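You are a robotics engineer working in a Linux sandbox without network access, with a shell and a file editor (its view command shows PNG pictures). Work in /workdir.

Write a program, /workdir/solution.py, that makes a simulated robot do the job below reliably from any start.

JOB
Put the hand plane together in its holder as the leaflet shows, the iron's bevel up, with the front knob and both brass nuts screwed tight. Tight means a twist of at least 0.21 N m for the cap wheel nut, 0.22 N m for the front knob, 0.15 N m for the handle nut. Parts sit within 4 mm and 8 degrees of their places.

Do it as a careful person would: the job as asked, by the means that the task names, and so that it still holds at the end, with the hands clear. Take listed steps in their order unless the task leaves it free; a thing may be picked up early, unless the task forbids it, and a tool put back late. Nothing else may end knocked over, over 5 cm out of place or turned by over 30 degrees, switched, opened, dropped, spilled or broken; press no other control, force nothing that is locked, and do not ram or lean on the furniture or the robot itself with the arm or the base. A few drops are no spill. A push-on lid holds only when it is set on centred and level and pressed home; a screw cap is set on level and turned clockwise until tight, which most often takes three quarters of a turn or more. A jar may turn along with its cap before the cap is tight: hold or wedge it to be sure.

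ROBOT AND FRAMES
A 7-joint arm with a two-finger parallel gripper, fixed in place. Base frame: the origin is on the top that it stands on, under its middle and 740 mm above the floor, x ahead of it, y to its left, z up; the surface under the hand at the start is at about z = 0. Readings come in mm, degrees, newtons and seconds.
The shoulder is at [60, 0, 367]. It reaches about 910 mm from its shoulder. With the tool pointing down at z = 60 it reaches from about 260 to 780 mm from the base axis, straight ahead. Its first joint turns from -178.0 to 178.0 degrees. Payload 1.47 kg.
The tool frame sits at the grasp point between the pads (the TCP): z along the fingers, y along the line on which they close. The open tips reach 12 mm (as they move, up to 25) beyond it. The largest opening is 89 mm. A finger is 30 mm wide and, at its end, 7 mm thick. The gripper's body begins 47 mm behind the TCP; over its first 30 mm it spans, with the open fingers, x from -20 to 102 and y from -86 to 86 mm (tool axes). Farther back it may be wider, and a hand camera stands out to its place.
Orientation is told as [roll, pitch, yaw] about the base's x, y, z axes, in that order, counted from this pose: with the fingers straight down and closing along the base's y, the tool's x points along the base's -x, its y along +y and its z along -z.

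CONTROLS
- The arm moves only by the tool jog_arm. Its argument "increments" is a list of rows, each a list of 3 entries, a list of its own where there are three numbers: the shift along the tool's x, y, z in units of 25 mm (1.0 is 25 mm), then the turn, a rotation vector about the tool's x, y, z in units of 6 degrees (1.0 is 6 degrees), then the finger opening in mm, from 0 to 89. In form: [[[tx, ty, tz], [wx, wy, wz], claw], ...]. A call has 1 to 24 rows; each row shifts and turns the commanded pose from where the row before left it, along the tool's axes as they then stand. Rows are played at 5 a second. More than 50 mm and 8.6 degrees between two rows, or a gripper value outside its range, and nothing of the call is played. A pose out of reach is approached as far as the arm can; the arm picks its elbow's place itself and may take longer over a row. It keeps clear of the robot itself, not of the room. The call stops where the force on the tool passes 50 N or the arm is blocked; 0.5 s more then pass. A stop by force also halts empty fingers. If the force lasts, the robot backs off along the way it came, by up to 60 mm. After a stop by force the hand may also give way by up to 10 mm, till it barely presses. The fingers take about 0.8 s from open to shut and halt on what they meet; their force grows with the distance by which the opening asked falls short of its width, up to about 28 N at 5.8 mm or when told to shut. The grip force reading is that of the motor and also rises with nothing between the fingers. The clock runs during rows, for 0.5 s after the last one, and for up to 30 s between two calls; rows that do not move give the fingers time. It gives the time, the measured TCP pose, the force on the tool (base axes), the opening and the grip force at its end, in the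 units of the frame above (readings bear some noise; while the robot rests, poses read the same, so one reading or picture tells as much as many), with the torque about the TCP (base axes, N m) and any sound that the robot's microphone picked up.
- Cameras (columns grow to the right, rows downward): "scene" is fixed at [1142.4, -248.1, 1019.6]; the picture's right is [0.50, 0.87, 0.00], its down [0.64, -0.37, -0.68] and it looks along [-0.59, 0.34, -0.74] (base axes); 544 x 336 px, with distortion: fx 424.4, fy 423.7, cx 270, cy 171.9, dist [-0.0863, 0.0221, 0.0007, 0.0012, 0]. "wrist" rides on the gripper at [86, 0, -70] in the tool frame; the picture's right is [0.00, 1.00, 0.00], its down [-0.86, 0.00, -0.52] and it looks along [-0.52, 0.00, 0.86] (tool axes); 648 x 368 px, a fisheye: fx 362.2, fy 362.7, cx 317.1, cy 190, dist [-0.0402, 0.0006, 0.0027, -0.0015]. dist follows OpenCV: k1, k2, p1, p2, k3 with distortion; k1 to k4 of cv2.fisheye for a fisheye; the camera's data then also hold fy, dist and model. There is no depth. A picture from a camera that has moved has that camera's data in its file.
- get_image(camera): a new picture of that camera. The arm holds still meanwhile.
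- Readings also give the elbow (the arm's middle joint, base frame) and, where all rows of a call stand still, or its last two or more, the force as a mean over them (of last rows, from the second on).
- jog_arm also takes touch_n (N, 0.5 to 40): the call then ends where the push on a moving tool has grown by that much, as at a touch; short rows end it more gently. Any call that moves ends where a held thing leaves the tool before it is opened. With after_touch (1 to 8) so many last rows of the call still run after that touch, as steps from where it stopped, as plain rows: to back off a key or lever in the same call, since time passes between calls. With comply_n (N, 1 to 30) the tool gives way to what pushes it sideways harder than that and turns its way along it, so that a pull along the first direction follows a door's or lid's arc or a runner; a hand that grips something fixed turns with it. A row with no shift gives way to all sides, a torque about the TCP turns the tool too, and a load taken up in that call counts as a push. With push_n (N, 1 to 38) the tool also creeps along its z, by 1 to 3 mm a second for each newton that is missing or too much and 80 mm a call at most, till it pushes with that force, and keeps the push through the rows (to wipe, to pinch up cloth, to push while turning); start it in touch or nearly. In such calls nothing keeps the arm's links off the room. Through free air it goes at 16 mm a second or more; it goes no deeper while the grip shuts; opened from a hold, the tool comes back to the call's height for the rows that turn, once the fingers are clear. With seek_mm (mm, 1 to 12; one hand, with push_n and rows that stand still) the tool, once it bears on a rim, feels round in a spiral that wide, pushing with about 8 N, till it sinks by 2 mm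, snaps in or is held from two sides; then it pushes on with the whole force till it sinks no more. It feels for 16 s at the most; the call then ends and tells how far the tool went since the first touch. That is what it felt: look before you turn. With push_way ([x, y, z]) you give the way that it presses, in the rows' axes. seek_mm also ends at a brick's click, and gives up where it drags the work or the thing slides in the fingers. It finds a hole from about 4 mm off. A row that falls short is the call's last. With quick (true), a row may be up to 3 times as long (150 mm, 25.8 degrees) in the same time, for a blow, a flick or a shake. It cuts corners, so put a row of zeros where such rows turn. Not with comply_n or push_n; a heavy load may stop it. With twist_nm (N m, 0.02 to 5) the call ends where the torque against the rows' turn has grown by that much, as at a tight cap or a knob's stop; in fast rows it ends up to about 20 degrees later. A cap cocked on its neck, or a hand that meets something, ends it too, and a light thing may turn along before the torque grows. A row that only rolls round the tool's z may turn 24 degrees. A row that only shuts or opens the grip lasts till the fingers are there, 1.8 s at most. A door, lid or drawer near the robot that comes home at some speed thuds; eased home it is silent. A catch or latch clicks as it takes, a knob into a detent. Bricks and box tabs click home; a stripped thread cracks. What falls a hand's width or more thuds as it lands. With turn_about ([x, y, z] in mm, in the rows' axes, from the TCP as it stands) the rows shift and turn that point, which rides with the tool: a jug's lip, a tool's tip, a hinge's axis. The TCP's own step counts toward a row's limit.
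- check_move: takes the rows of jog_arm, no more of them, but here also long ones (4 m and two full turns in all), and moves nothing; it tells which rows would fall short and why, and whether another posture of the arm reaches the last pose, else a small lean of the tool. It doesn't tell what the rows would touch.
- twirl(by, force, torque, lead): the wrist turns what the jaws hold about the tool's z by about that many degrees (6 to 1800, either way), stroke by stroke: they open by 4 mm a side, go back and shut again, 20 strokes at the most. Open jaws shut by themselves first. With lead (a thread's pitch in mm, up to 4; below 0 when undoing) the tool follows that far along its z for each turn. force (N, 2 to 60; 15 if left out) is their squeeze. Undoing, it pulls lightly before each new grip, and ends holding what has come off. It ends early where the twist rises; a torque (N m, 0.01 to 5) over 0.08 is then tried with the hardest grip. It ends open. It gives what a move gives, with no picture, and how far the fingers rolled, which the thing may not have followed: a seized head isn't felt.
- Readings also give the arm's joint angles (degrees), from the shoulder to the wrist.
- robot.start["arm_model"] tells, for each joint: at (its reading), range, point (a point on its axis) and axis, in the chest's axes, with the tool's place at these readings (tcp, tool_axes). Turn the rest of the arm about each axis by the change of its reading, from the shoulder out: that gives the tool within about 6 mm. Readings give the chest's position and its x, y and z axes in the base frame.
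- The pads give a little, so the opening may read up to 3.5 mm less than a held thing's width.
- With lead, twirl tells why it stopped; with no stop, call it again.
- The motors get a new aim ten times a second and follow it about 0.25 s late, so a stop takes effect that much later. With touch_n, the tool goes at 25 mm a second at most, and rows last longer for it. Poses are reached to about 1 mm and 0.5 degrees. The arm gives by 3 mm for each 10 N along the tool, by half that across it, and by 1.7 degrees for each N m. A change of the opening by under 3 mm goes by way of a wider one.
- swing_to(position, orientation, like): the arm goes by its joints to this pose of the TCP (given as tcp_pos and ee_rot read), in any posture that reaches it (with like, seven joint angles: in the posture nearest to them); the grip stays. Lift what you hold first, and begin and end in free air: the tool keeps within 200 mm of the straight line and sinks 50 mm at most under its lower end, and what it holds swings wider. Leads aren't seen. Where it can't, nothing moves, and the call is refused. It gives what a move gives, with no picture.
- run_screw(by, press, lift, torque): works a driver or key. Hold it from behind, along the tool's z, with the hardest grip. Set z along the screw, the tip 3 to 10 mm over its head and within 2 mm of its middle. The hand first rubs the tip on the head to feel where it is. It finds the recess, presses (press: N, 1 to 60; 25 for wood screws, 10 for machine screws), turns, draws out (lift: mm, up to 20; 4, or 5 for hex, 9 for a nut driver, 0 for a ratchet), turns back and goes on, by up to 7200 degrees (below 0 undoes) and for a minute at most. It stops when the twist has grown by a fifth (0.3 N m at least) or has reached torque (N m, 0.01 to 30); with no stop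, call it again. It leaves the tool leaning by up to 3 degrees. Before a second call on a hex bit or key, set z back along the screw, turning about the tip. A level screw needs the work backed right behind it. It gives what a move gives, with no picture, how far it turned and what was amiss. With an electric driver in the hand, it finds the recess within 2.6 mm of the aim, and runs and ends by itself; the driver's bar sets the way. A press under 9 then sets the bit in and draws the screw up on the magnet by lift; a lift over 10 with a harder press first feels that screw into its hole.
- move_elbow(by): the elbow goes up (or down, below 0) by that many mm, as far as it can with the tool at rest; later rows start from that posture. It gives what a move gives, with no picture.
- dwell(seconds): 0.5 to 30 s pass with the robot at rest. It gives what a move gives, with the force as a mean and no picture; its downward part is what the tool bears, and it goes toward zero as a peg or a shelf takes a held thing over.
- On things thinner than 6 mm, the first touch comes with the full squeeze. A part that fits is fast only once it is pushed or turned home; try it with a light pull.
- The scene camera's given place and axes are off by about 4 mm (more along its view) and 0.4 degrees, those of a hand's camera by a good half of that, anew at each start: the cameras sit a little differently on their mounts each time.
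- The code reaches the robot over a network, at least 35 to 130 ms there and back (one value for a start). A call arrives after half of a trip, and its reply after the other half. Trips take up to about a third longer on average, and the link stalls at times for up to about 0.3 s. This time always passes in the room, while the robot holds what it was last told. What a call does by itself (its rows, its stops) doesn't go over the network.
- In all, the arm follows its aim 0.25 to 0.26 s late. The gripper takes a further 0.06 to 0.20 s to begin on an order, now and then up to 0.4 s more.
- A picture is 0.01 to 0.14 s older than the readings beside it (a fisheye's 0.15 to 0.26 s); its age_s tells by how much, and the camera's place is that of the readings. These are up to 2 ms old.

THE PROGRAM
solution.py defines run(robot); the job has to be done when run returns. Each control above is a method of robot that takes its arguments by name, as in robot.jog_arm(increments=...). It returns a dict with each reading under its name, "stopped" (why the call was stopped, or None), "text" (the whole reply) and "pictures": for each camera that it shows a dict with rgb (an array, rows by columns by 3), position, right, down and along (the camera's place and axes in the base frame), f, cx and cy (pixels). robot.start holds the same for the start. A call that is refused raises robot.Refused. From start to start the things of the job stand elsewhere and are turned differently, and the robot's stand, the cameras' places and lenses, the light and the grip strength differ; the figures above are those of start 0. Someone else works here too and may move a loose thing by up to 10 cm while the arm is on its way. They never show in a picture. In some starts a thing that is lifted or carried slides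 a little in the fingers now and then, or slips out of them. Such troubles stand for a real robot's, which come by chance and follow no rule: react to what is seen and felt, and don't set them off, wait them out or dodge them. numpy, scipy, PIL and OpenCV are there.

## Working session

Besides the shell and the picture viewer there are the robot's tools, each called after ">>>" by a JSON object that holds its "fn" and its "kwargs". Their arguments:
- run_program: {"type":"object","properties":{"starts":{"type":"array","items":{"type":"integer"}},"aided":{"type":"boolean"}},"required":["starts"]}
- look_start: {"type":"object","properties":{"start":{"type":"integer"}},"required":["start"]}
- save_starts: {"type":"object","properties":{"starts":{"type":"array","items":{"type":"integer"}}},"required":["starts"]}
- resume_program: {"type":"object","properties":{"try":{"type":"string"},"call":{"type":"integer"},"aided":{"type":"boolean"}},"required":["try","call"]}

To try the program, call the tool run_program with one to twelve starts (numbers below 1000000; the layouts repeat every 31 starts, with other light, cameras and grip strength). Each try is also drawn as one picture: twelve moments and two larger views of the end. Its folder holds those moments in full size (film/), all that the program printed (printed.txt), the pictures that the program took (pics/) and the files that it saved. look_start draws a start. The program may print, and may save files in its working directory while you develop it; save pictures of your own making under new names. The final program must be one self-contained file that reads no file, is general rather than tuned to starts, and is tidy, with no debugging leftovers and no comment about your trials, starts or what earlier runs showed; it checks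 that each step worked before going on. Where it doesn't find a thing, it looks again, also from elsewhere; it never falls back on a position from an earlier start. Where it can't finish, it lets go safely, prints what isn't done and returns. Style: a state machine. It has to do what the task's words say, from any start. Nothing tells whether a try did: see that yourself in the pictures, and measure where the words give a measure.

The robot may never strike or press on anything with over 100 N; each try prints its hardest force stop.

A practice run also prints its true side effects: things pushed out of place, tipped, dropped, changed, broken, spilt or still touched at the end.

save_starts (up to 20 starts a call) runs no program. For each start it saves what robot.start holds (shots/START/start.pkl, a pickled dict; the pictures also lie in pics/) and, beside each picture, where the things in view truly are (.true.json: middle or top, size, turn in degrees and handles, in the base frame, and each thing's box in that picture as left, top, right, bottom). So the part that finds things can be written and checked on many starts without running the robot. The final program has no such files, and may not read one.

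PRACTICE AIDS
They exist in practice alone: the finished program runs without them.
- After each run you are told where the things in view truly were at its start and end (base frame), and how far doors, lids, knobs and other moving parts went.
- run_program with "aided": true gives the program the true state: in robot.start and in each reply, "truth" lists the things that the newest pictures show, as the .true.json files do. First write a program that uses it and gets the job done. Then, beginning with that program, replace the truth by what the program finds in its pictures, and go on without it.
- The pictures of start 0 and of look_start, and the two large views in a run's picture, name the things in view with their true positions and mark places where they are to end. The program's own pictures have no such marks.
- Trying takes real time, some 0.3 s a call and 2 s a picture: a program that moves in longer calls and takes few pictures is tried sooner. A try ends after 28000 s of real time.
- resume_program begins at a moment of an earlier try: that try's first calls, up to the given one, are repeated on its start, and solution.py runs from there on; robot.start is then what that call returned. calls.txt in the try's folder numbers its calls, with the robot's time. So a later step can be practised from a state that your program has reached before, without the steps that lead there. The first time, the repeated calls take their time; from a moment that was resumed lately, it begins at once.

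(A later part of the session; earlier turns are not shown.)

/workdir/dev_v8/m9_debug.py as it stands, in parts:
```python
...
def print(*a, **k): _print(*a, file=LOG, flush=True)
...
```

View /tmp/end050.png

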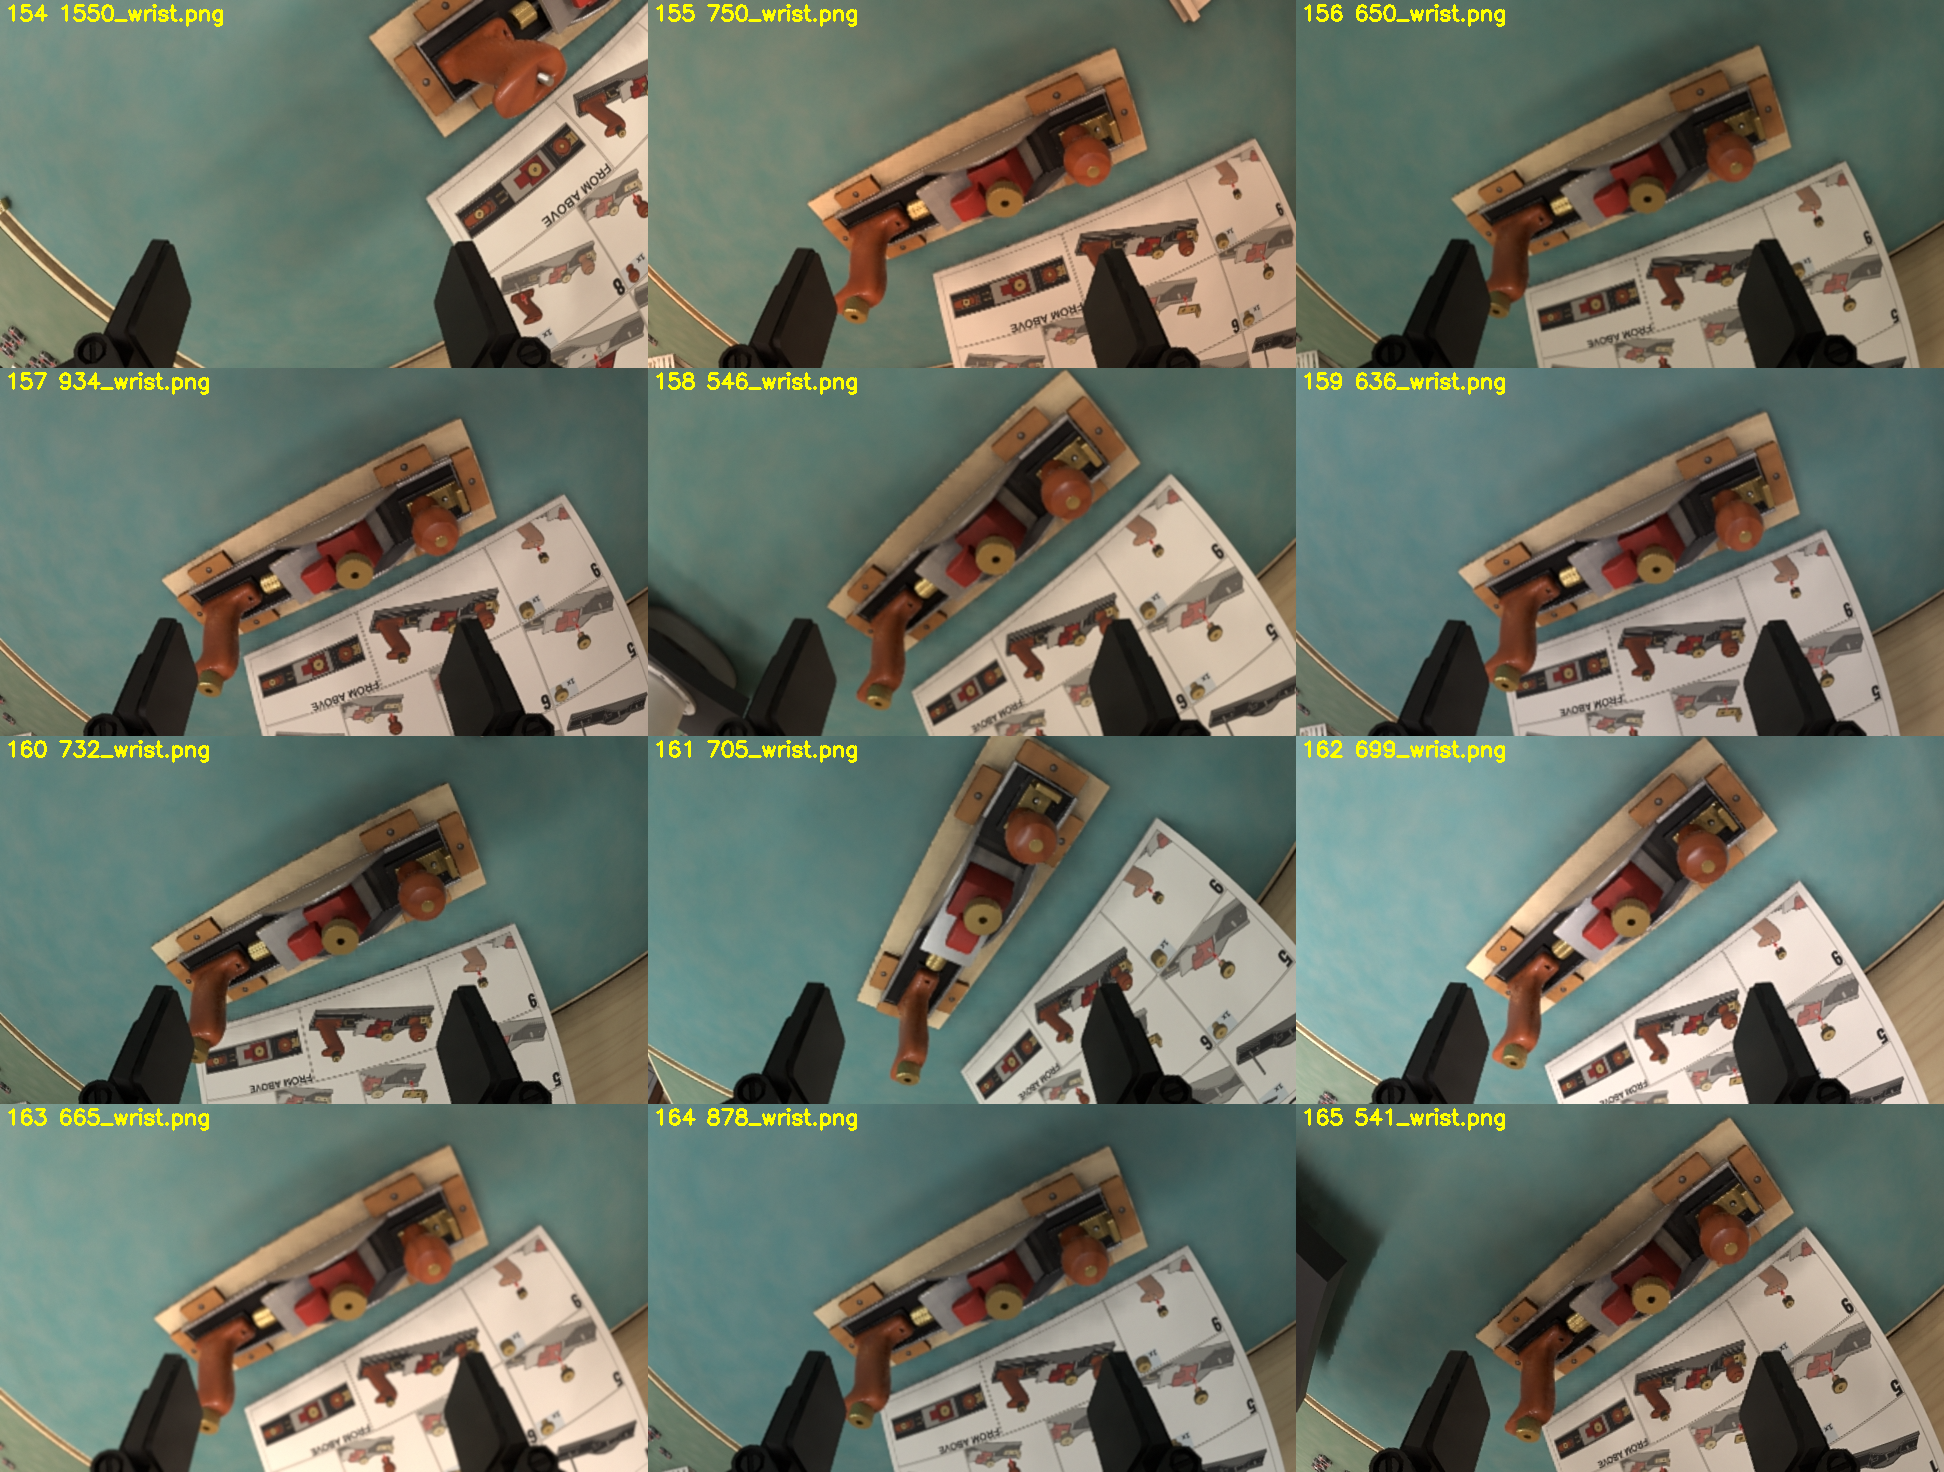

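```bash
cd /workdir; grep -n -i "bevel" solution.py | head -20; cat runs/050_start155/pics/750_wrist.json; sed -n 1,20p runs/050_start155/calls.txt | cut -c1-200
```

```text
897:def by_its_bevel(views, pose):
898:    """The iron's pose, turned round or over as its bevel shows, and whether the views left that in doubt.
900:    Facing up, the bevel clips a corner on the far side.
1702:            pose, self.doubt = by_its_bevel(views, pose)
1761:            world.loose[part], self.doubt = by_its_bevel(views, world.loose[part])
{"position": [359.3, 180.2, 290.3], "right": [-0.8728, 0.4879, -0.0103], "down": [0.3916, 0.7127, 0.582], "along": [0.2913, 0.504, -0.8131], "f": 362.2, "cx": 317.1, "cy": 190.0, "fy": 362.7, "dist": [-0.0402, 0.0006, 0.0027, -0.0015], "model": "fisheye", "age_s": 0.23}1 1.1 s jog_arm
2 1.2 s get_image
3 1.3 s get_image
4 3.4 s jog_arm
5 8.8 s jog_arm
6 14.2 s jog_arm
7 16.9 s jog_arm
8 20.0 s swing_to
9 22.2 s jog_arm
10 22.2 s get_image
11 22.3 s get_image
12 26.0 s jog_arm
13 26.1 s get_image
14 26.2 s get_image
15 29.1 s jog_arm
16 29.1 s get_image
17 29.2 s get_image
18 35.9 s jog_arm
19 39.2 s jog_arm
20 39.3 s get_image
```

```bash
cd /workdir; python3 - <<'E'
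import glob,os,cv2,numpy as np
c={155:(1040-648,165),156:(1682-1296,162),157:(380,520-368),158:(1020-648,505-368),159:(1685-1296,525-368),160:(368,895-736),161:(995-648,868-736),162:(1655-1296,875-736),163:(378,1268-1104),164:(1037-648,1270-1104),165:(1678-1296,1255-1104)}
tiles=[]
for s,(x,y) in c.items():
    f=sorted(glob.glob(f'runs/050_start{s}/pics/*wrist.png'),key=lambda p:int(os.path.basename(p).split('_')[0]))
    im=cv2.imread(f[-1])[y-36:y+36,x-40:x+40]
    im=cv2.resize(im,None,fx=5,fy=5,interpolation=cv2.INTER_CUBIC)
    im=np.clip(255*(im/255.)**0.7,0,255).astype(np.uint8)
    cv2.putText(im,f'{s}',(5,20),0,0.7,(0,255,255),2)
    tiles.append(im)
tiles.append(np.zeros_like(tiles[0]))
cv2.imwrite('/tmp/bev050.png',np.vstack([np.hstack(tiles[i:i+4]) for i in range(0,12,4)]))
E
```

```text
(no output)
```

View /tmp/bev050.png

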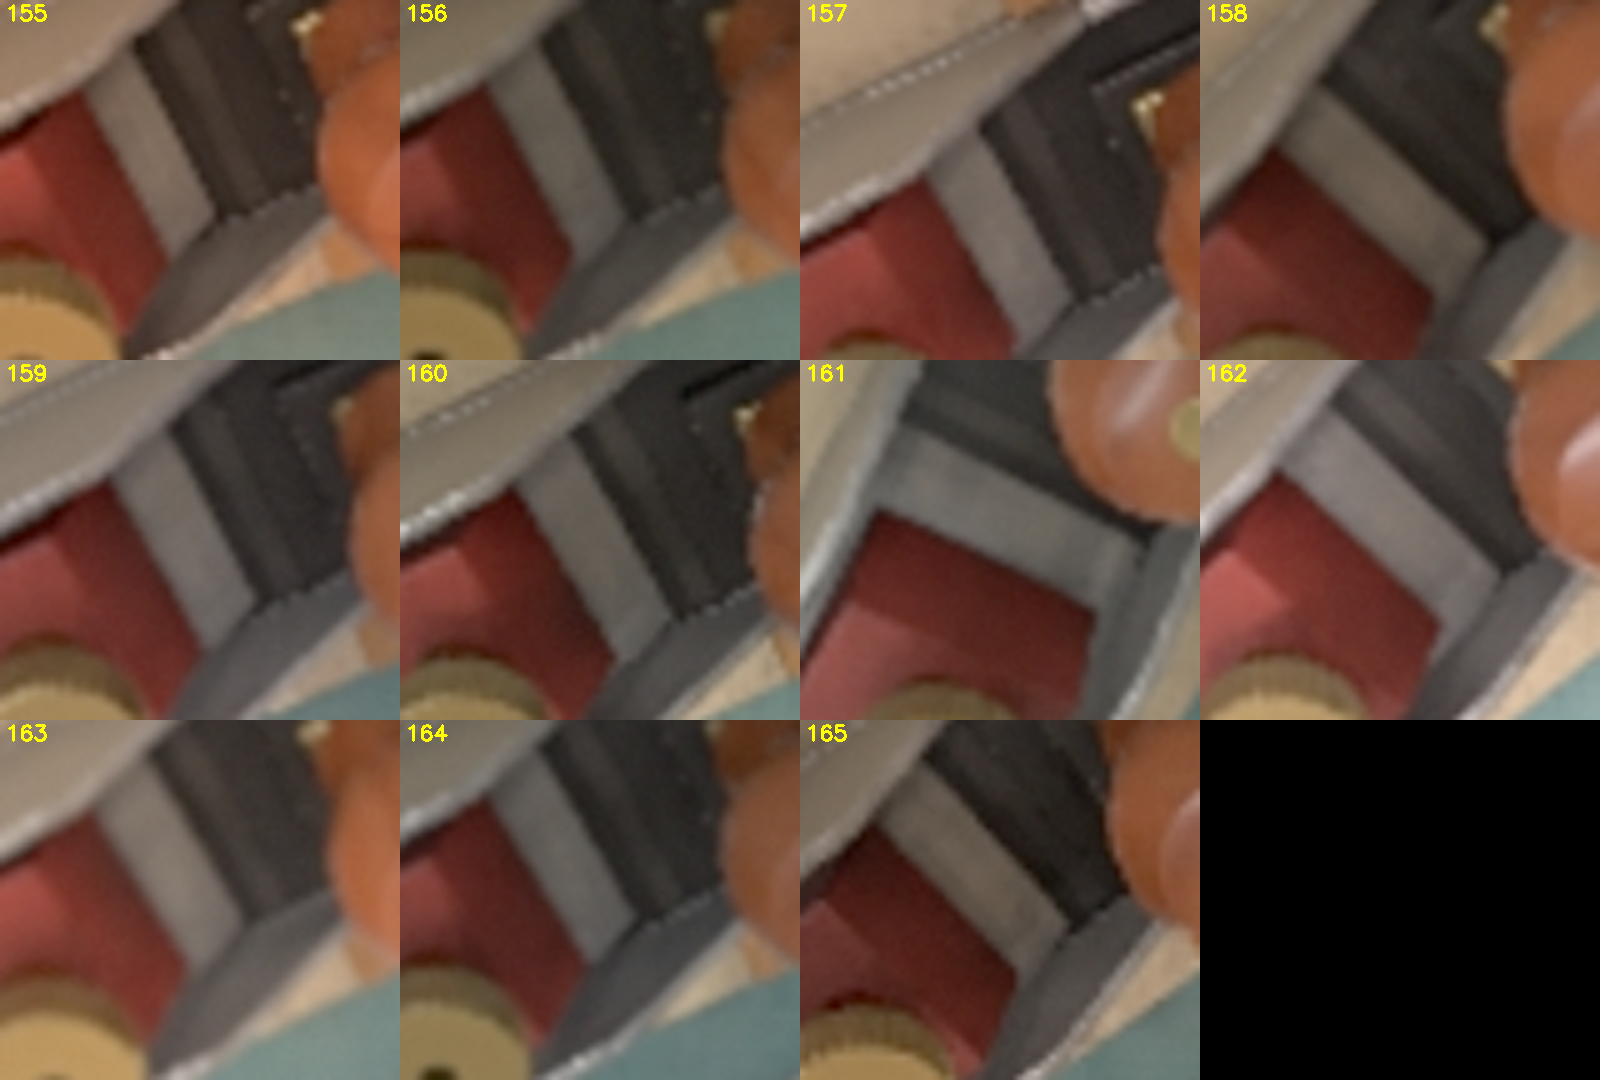

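```bash
cd /workdir; sed -n 890,935p solution.py; grep -n "IRON" solution.py | head -60
```

```text
    rough += [pose for pose in likely if norm((apply(pose, centre) - spot)[:2]) < 15][:4]
    found = max(map(judged, rough), key=lambda f: f[0])
    tips = [frame(centre) @ twist(np.r_[0, 0, 0, angle * axis]) @ frame(-centre)
            for axis in (X, Y) for angle in (-16, 16)]
    return max([found] + [judged(found[1] @ tip) for tip in tips], key=lambda f: f[0])


def by_its_bevel(views, pose):
    """The iron's pose, turned round or over as its bevel shows, and whether the views left that in doubt.

    Facing up, the bevel clips a corner on the far side.
    """
    upright = pose if tilt_of(pose) < 90 else pose @ IRON_REVERSED
    clipped = {-1: [], 1: []}
    for view in views:
        seen = fit_edges([view], IRON.pieces, IRON.marks, upright, (2, 2, 0, 0, 0, 2), (3, 2, 2))[0]
        eye = apply(inv(seen), view.pose[:3, 3])
        for end in clipped if abs(eye[1]) > 0.28 * eye[2] > 0 else ():
            lines = [[(end * x, -25.5 * np.sign(eye[1]), z) for z in np.arange(0.5, 13, 0.5)] for x in (50.5, 44)]
            corner, flank = solid = sample(view.solid, view.project(apply(seen, np.array(lines))))
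            if flank[:4].min() > 0.45 and solid[:, -6:].max() < 0.3:
                clipped[end].append(1 - corner[:13].sum() / flank[:13].sum())
    front, rear = (max(clipped[end], default=-1) for end in (-1, 1))
    if max(front, rear) > 0.3:
        return upright @ frame(yaw=180 * (rear > front)), False
    if min(front, rear) > -0.15 and max(front, rear) < 0.2:
        return upright @ IRON_REVERSED, False
    return upright @ frame(yaw=180 * (front > rear)), True


def angle_between(part, pose, other):
    change = inv(pose) @ other
    return tilt_of(change) if part.round else norm(untwist(change)[3:])


def find_screw(view, point, reach):
    """The pixel of the holder's screw near a point, or None."""
    steps = np.arange(-reach - 7, reach + 7.01, 0.2)
    grid = point + np.dstack([*np.meshgrid(steps, steps), np.zeros((len(steps),) * 2)])
    pixels = view.project(grid)
    if not view.inside(pixels[::10, ::10], -8).all() or sample(view.fingers(), pixels).mean() > 0.02:
        return None
    colour = sample(view.rgb, pixels) + 4
    grey = colour[..., 2] / colour[..., 0]
    head, patch = cv2.GaussianBlur(grey, (0, 0), 7), cv2.GaussianBlur(grey, (0, 0), 3)
    rim = np.max([np.roll(patch, np.round(d[:2]).astype(int), (0, 1)) for d in ring((0, 0, 0), 26, n=8)], 0)
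287:IRON = Part(
337:IRON_REVERSED = frame((0, 0, 4.8), roll=180)
338:PARTS = [ADJUSTER, IRON, CAP, WHEEL_NUT, LEVER, KNOB, HANDLE, HANDLE_NUT]
353:IRON_REST = Thing("iron's rest", [PINE], [block((-39.5, -17.5, 0), (39.5, 17.5, 3.5))]
902:    upright = pose if tilt_of(pose) < 90 else pose @ IRON_REVERSED
905:        seen = fit_edges([view], IRON.pieces, IRON.marks, upright, (2, 2, 0, 0, 0, 2), (3, 2, 2))[0]
916:        return upright @ IRON_REVERSED, False
1081:        rest = self.loose.get(IRON_REST)
1082:        resting = part is IRON and (rest is None or norm((point - rest[:3, 3])[:2]) < 35)
1606:        if IRON in found:
1607:            world.loose.setdefault(IRON_REST, raised(found[IRON], -REST_HEIGHT))
1701:        if part is IRON and not self.in_seat(pose):
1760:        if part is IRON:
```

```bash
cd /workdir; cat dev/sh.py | head -40; ls -lt dev/*.py | head -12; ls -lt /tmp/*.png | head -12
```

```text
"""sh.py RUN [s|v] [from to | list] : shows (model overlays) or raw views"""
from lib import *
r=Run(sys.argv[1]); mode=sys.argv[2]; sel=eval('np.r_[%s]'%sys.argv[3]) if len(sys.argv)>3 else None
if mode=='s':
    ims=[label(draw(r.view(i),[(NAMED[n].pieces,NAMED[n].marks,pose,(0,255,0))],crop=480,zoom=2),'%d %s'%(i,st)) for i,n,pose,st in r.shows if sel is None or i in sel]
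    grid(ims,'o',4)
else:
    z=float(sys.argv[4]) if len(sys.argv)>4 else 1
    ims=[label(cv2.resize(bright(r.view(i).rgb,.7),None,fx=z,fy=z,interpolation=cv2.INTER_CUBIC),'%d %s'%(i,r.d['views'][i]['state'])) for i in (range(len(r)) if sel is None else sel)]
    grid(ims,'o',max(1,int(3/z)))
-rw-r--r-- 1 agent agent 104903 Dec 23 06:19 dev/final_v1.py
-rw-r--r-- 1 agent agent  35232 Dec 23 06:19 dev/m6_job.py
-rw-r--r-- 1 agent agent  19019 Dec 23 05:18 dev/m4_plan.py
-rw-r--r-- 1 agent agent    461 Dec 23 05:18 dev/t52.py
-rw-r--r-- 1 agent agent  33543 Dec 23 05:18 dev/m3_vision.py
-rw-r--r-- 1 agent agent    736 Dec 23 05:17 dev/t51.py
-rw-r--r-- 1 agent agent    227 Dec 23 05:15 dev/t50.py
-rw-r--r-- 1 agent agent   9639 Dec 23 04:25 dev/m9_debug.py
-rw-r--r-- 1 agent agent   3607 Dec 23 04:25 dev/m1_geom.py
-rw-r--r-- 1 agent agent   1130 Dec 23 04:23 dev/t42.py
-rw-r--r-- 1 agent agent   1209 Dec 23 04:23 dev/z8.py
-rw-r--r-- 1 agent agent   3795 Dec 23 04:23 dev/e19.py
-rw-r--r-- 1 agent agent 1360587 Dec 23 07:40 /tmp/bev050.png
-rw-r--r-- 1 agent agent 3758181 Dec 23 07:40 /tmp/end050.png
```

```bash
cd /workdir; sed -n 283,300p solution.py; python3 - <<'E'
import glob,os,cv2,numpy as np
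for s in (161,163,164):
    f=sorted(glob.glob(f'runs/050_start{s}/pics/*wrist.png'),key=lambda p:int(os.path.basename(p).split('_')[0]))
    print(s,len(f))
    f=f[12:84]
    tiles=[]
    for p in f:
        im=cv2.resize(cv2.imread(p),(243,138),interpolation=cv2.INTER_AREA)
        cv2.putText(im,os.path.basename(p).split('_')[0],(3,15),0,0.55,(0,255,255),2); tiles.append(im)
    cv2.imwrite(f'/tmp/seq{s}.png',np.vstack([np.hstack(tiles[i:i+8]) for i in range(0,72,8)]))
E
```

```text
    bore(-26.4, 6.8, 11), frame((POCKET + 26.4, 0, 12)), -26.4, (15.5, 12),
    [Grasp(frame((23, 0, 5.0), 0, -14), 18), Grasp(frame((23, 0, 5.8), 180, 18), 18, cost=1)],
    [Pinch((24, 0, 9), 18, around=X), Pinch((-26.4, 0, 6), 13.6, around=Z, cost=3),
     Pinch((0, 0, 7), 66.2, X, cost=2)])
IRON = Part(
    "plane iron", [STEEL],
    [prism([(-53, 0), (53, 0), (53, 4.8), (-46.5, 4.8)], 25.5)],
    bore(-18.5, 4.25, 4.8) + bore(16.3, 3.75, 4.8), on_bed(-18.5, 0), -18.5, (30.5, 7),
    [Grasp(frame((48, 0, -0.8)), 51), Grasp(frame((48, 0, -0.8), 0, 8), 51, cost=0.5)],
    [Pinch((x, 0, 2.4), 51, Y, cost=abs(x) / 30) for x in (-38, -20, 0, 20, 40)])
CAP = Part(
    "lever cap", [RED],
    [prism([(-36.4, 0), (9.2, 0), (11.4, 9.1), (-22.4, 16.3)], 21.8),
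     prism([(5.2, 10.9), (10.3, 18.7), (21, 22.7), (33.8, 21), (36.5, 17), (32.6, 12.5), (27.9, 10.4), (7, 10)], 11.7)],
    [apply(frame((-11.5, 0, 13.9), pitch=BED_SLOPE), ring((0, 0, 0), 3.85)), ring((-14.5, 0, 0), 3.85)],
    on_bed(-14.5, 4.8), -14.5, (25.5,),
    [Grasp(frame((25, 0, 10.5), 0, 6), 24), Grasp(frame((25, 0, 11.5), 180, 8), 24, cost=1)],
    [Pinch((-10, 0, 7), 43.6, Y), Pinch((27, 0, 17), 23.4, Y, cost=1),
161 146
163 123
164 140
```

View /tmp/seq161.png

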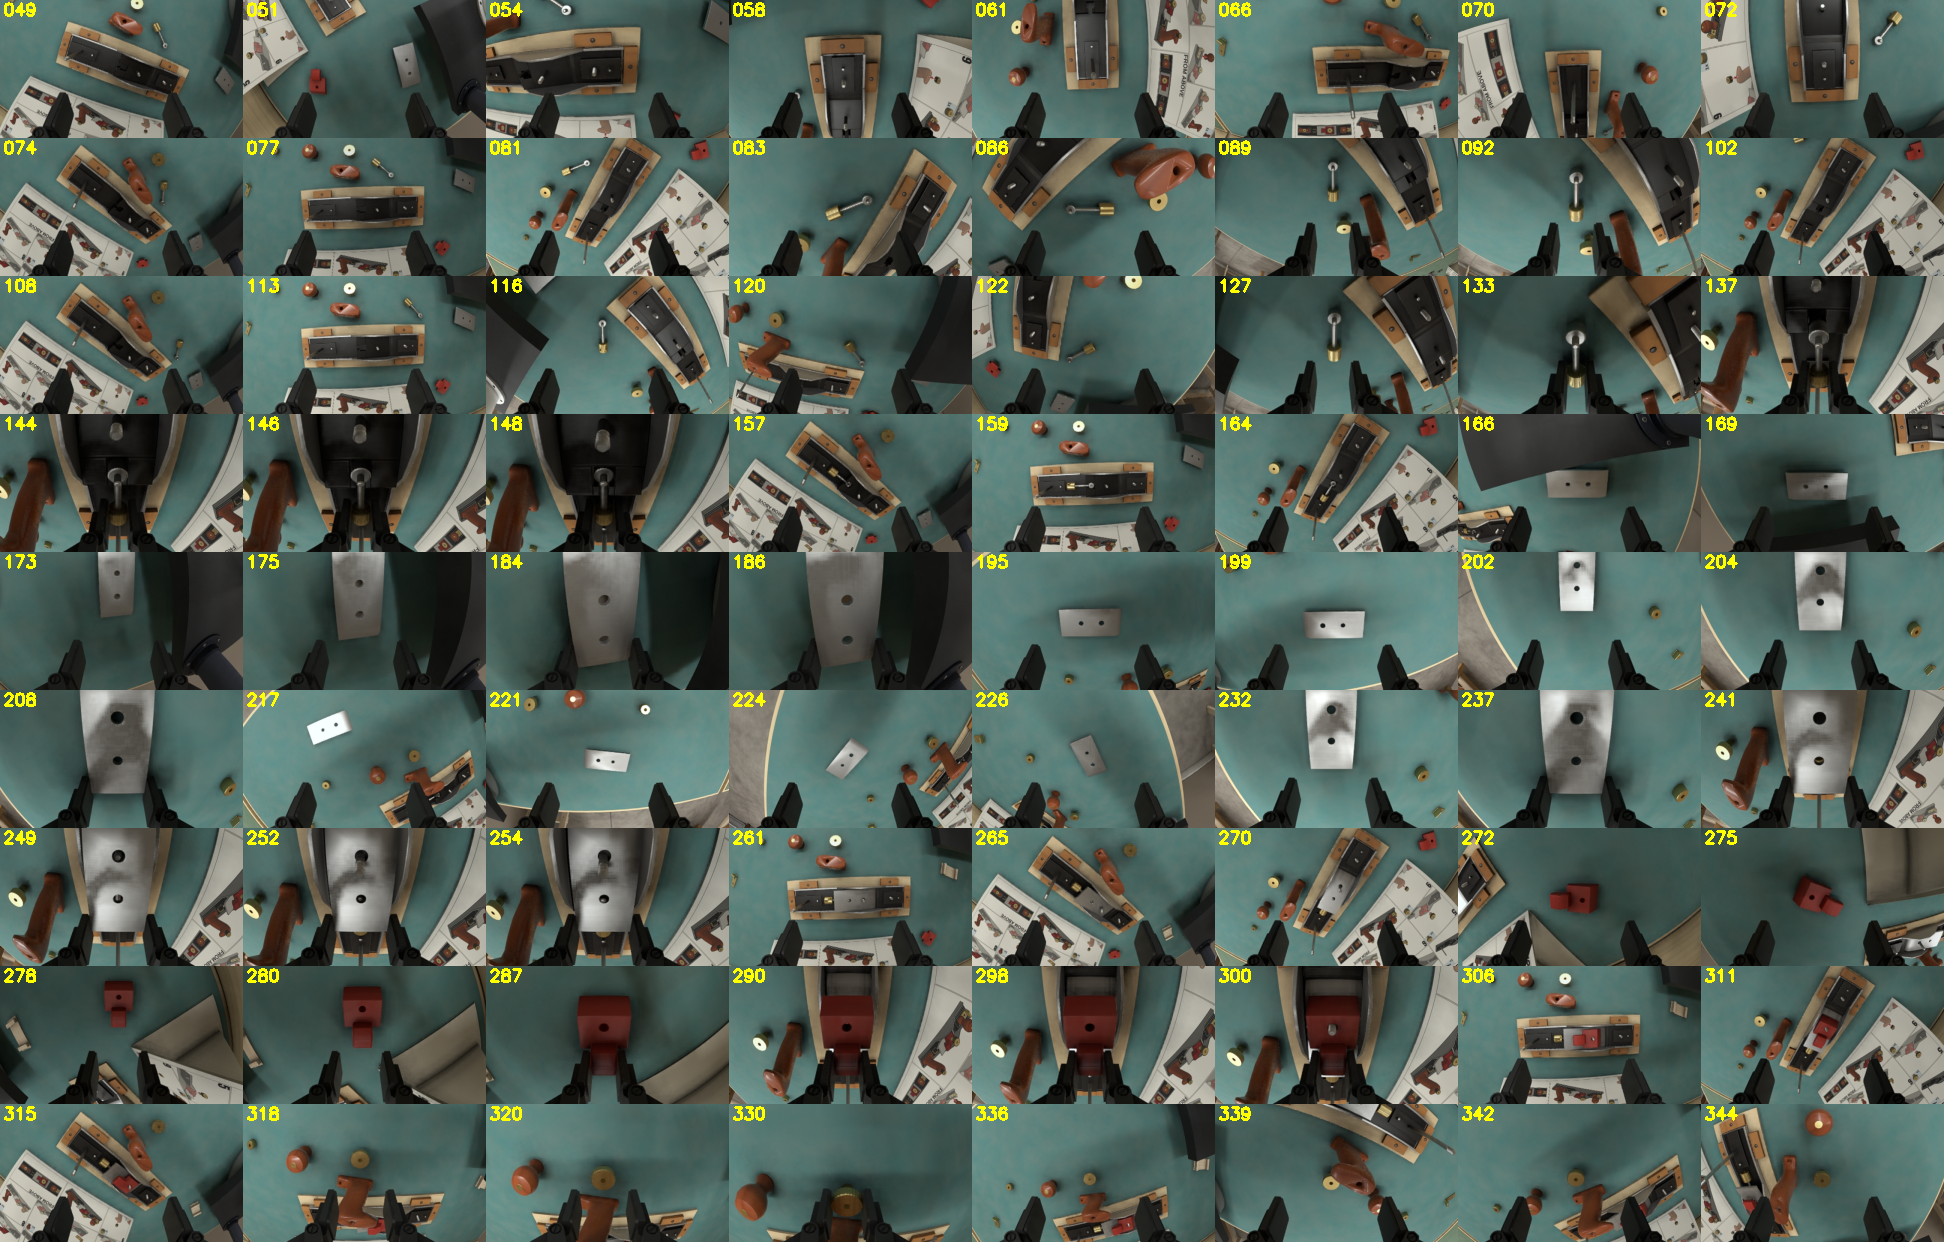

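```bash
cd /workdir; python3 - <<'E'
import glob,os,cv2,numpy as np
for s in (163,164):
    f=sorted(glob.glob(f'runs/050_start{s}/pics/*wrist.png'),key=lambda p:int(os.path.basename(p).split('_')[0]))
    f=f[24:88]
    tiles=[]
    for p in f:
        im=cv2.resize(cv2.imread(p),(216,123),interpolation=cv2.INTER_AREA)
        cv2.putText(im,os.path.basename(p).split('_')[0],(3,15),0,0.55,(0,255,255),2); tiles.append(im)
    cv2.imwrite(f'/tmp/seq{s}.png',np.vstack([np.hstack(tiles[i:i+8]) for i in range(0,64,8)]))
a=cv2.imread('/tmp/seq163.png');b=cv2.imread('/tmp/seq164.png')
cv2.imwrite('/tmp/seqab.png',np.vstack([a,np.zeros((20,a.shape[1],3),np.uint8),b]))
E
```

```text
(no output)
```

View /tmp/seqab.png

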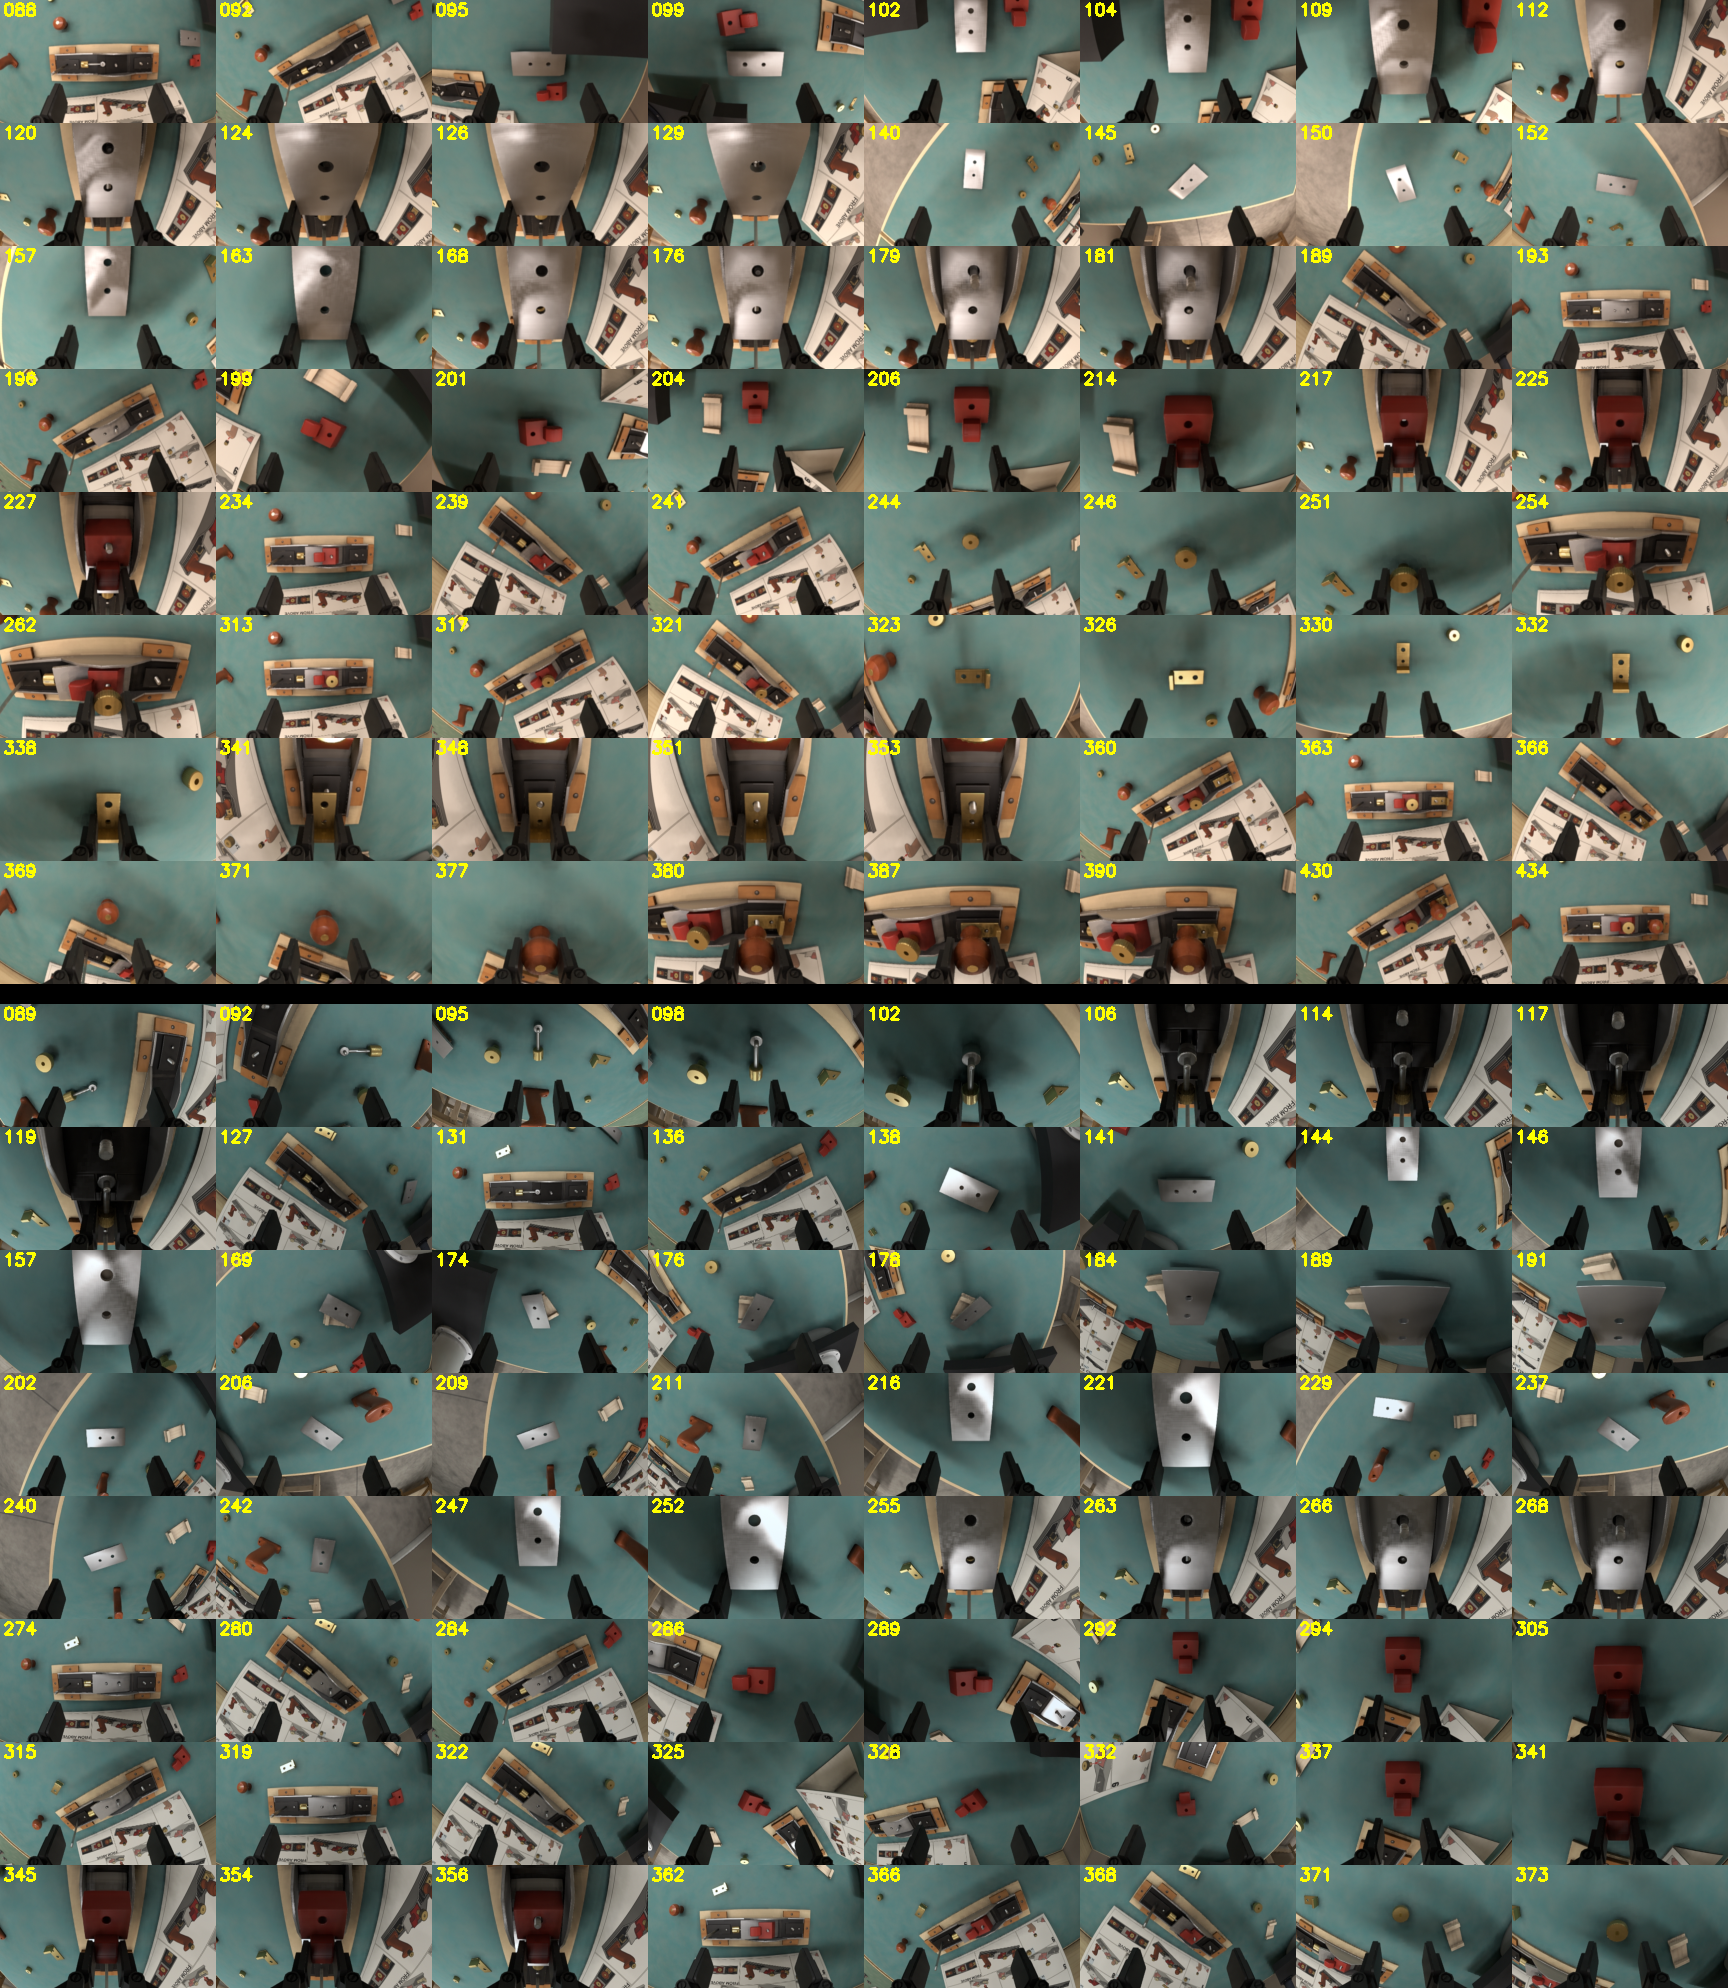

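```bash
cd /workdir; python3 - <<'E'
import cv2,numpy as np
k1=648/243;k2=3
L=[(161,217,(328-243)*k1,(727-690)*k1),(161,221,(608-486)*k1,(760-690)*k1),(161,224,(846-729)*k1,(758-690)*k1),(161,226,(1087-972)*k1,(755-690)*k1),
(163,140,(974-864)*k2,(169-123)*k2),(163,145,(1187-1080)*k2,(181-123)*k2),(163,150,(1401-1296)*k2,(183-123)*k2),(163,152,(1616-1512)*k2,(183-123)*k2),
(164,229,(1394-1296)*k2,(1409-1373)*k2),(164,237,(1618-1512)*k2,(1434-1373)*k2),(164,240,104*k2,(1557-1496)*k2),(164,242,(322-216)*k2,(1555-1496)*k2)]
T=[]
for s,n,x,y in L:
    im=cv2.imread(f'runs/050_start{s}/pics/{n}_wrist.png'); x=int(x);y=int(y)
    im=cv2.resize(im[y-72:y+72,x-78:x+78],None,fx=3,fy=3,interpolation=cv2.INTER_CUBIC)
    cv2.putText(im,f'{s} {n}',(5,20),0,0.7,(0,255,255),2);T.append(im)
cv2.imwrite('/tmp/iron.png',np.vstack([np.hstack(T[i:i+4]) for i in range(0,12,4)]))
E
```

```text
(no output)
```

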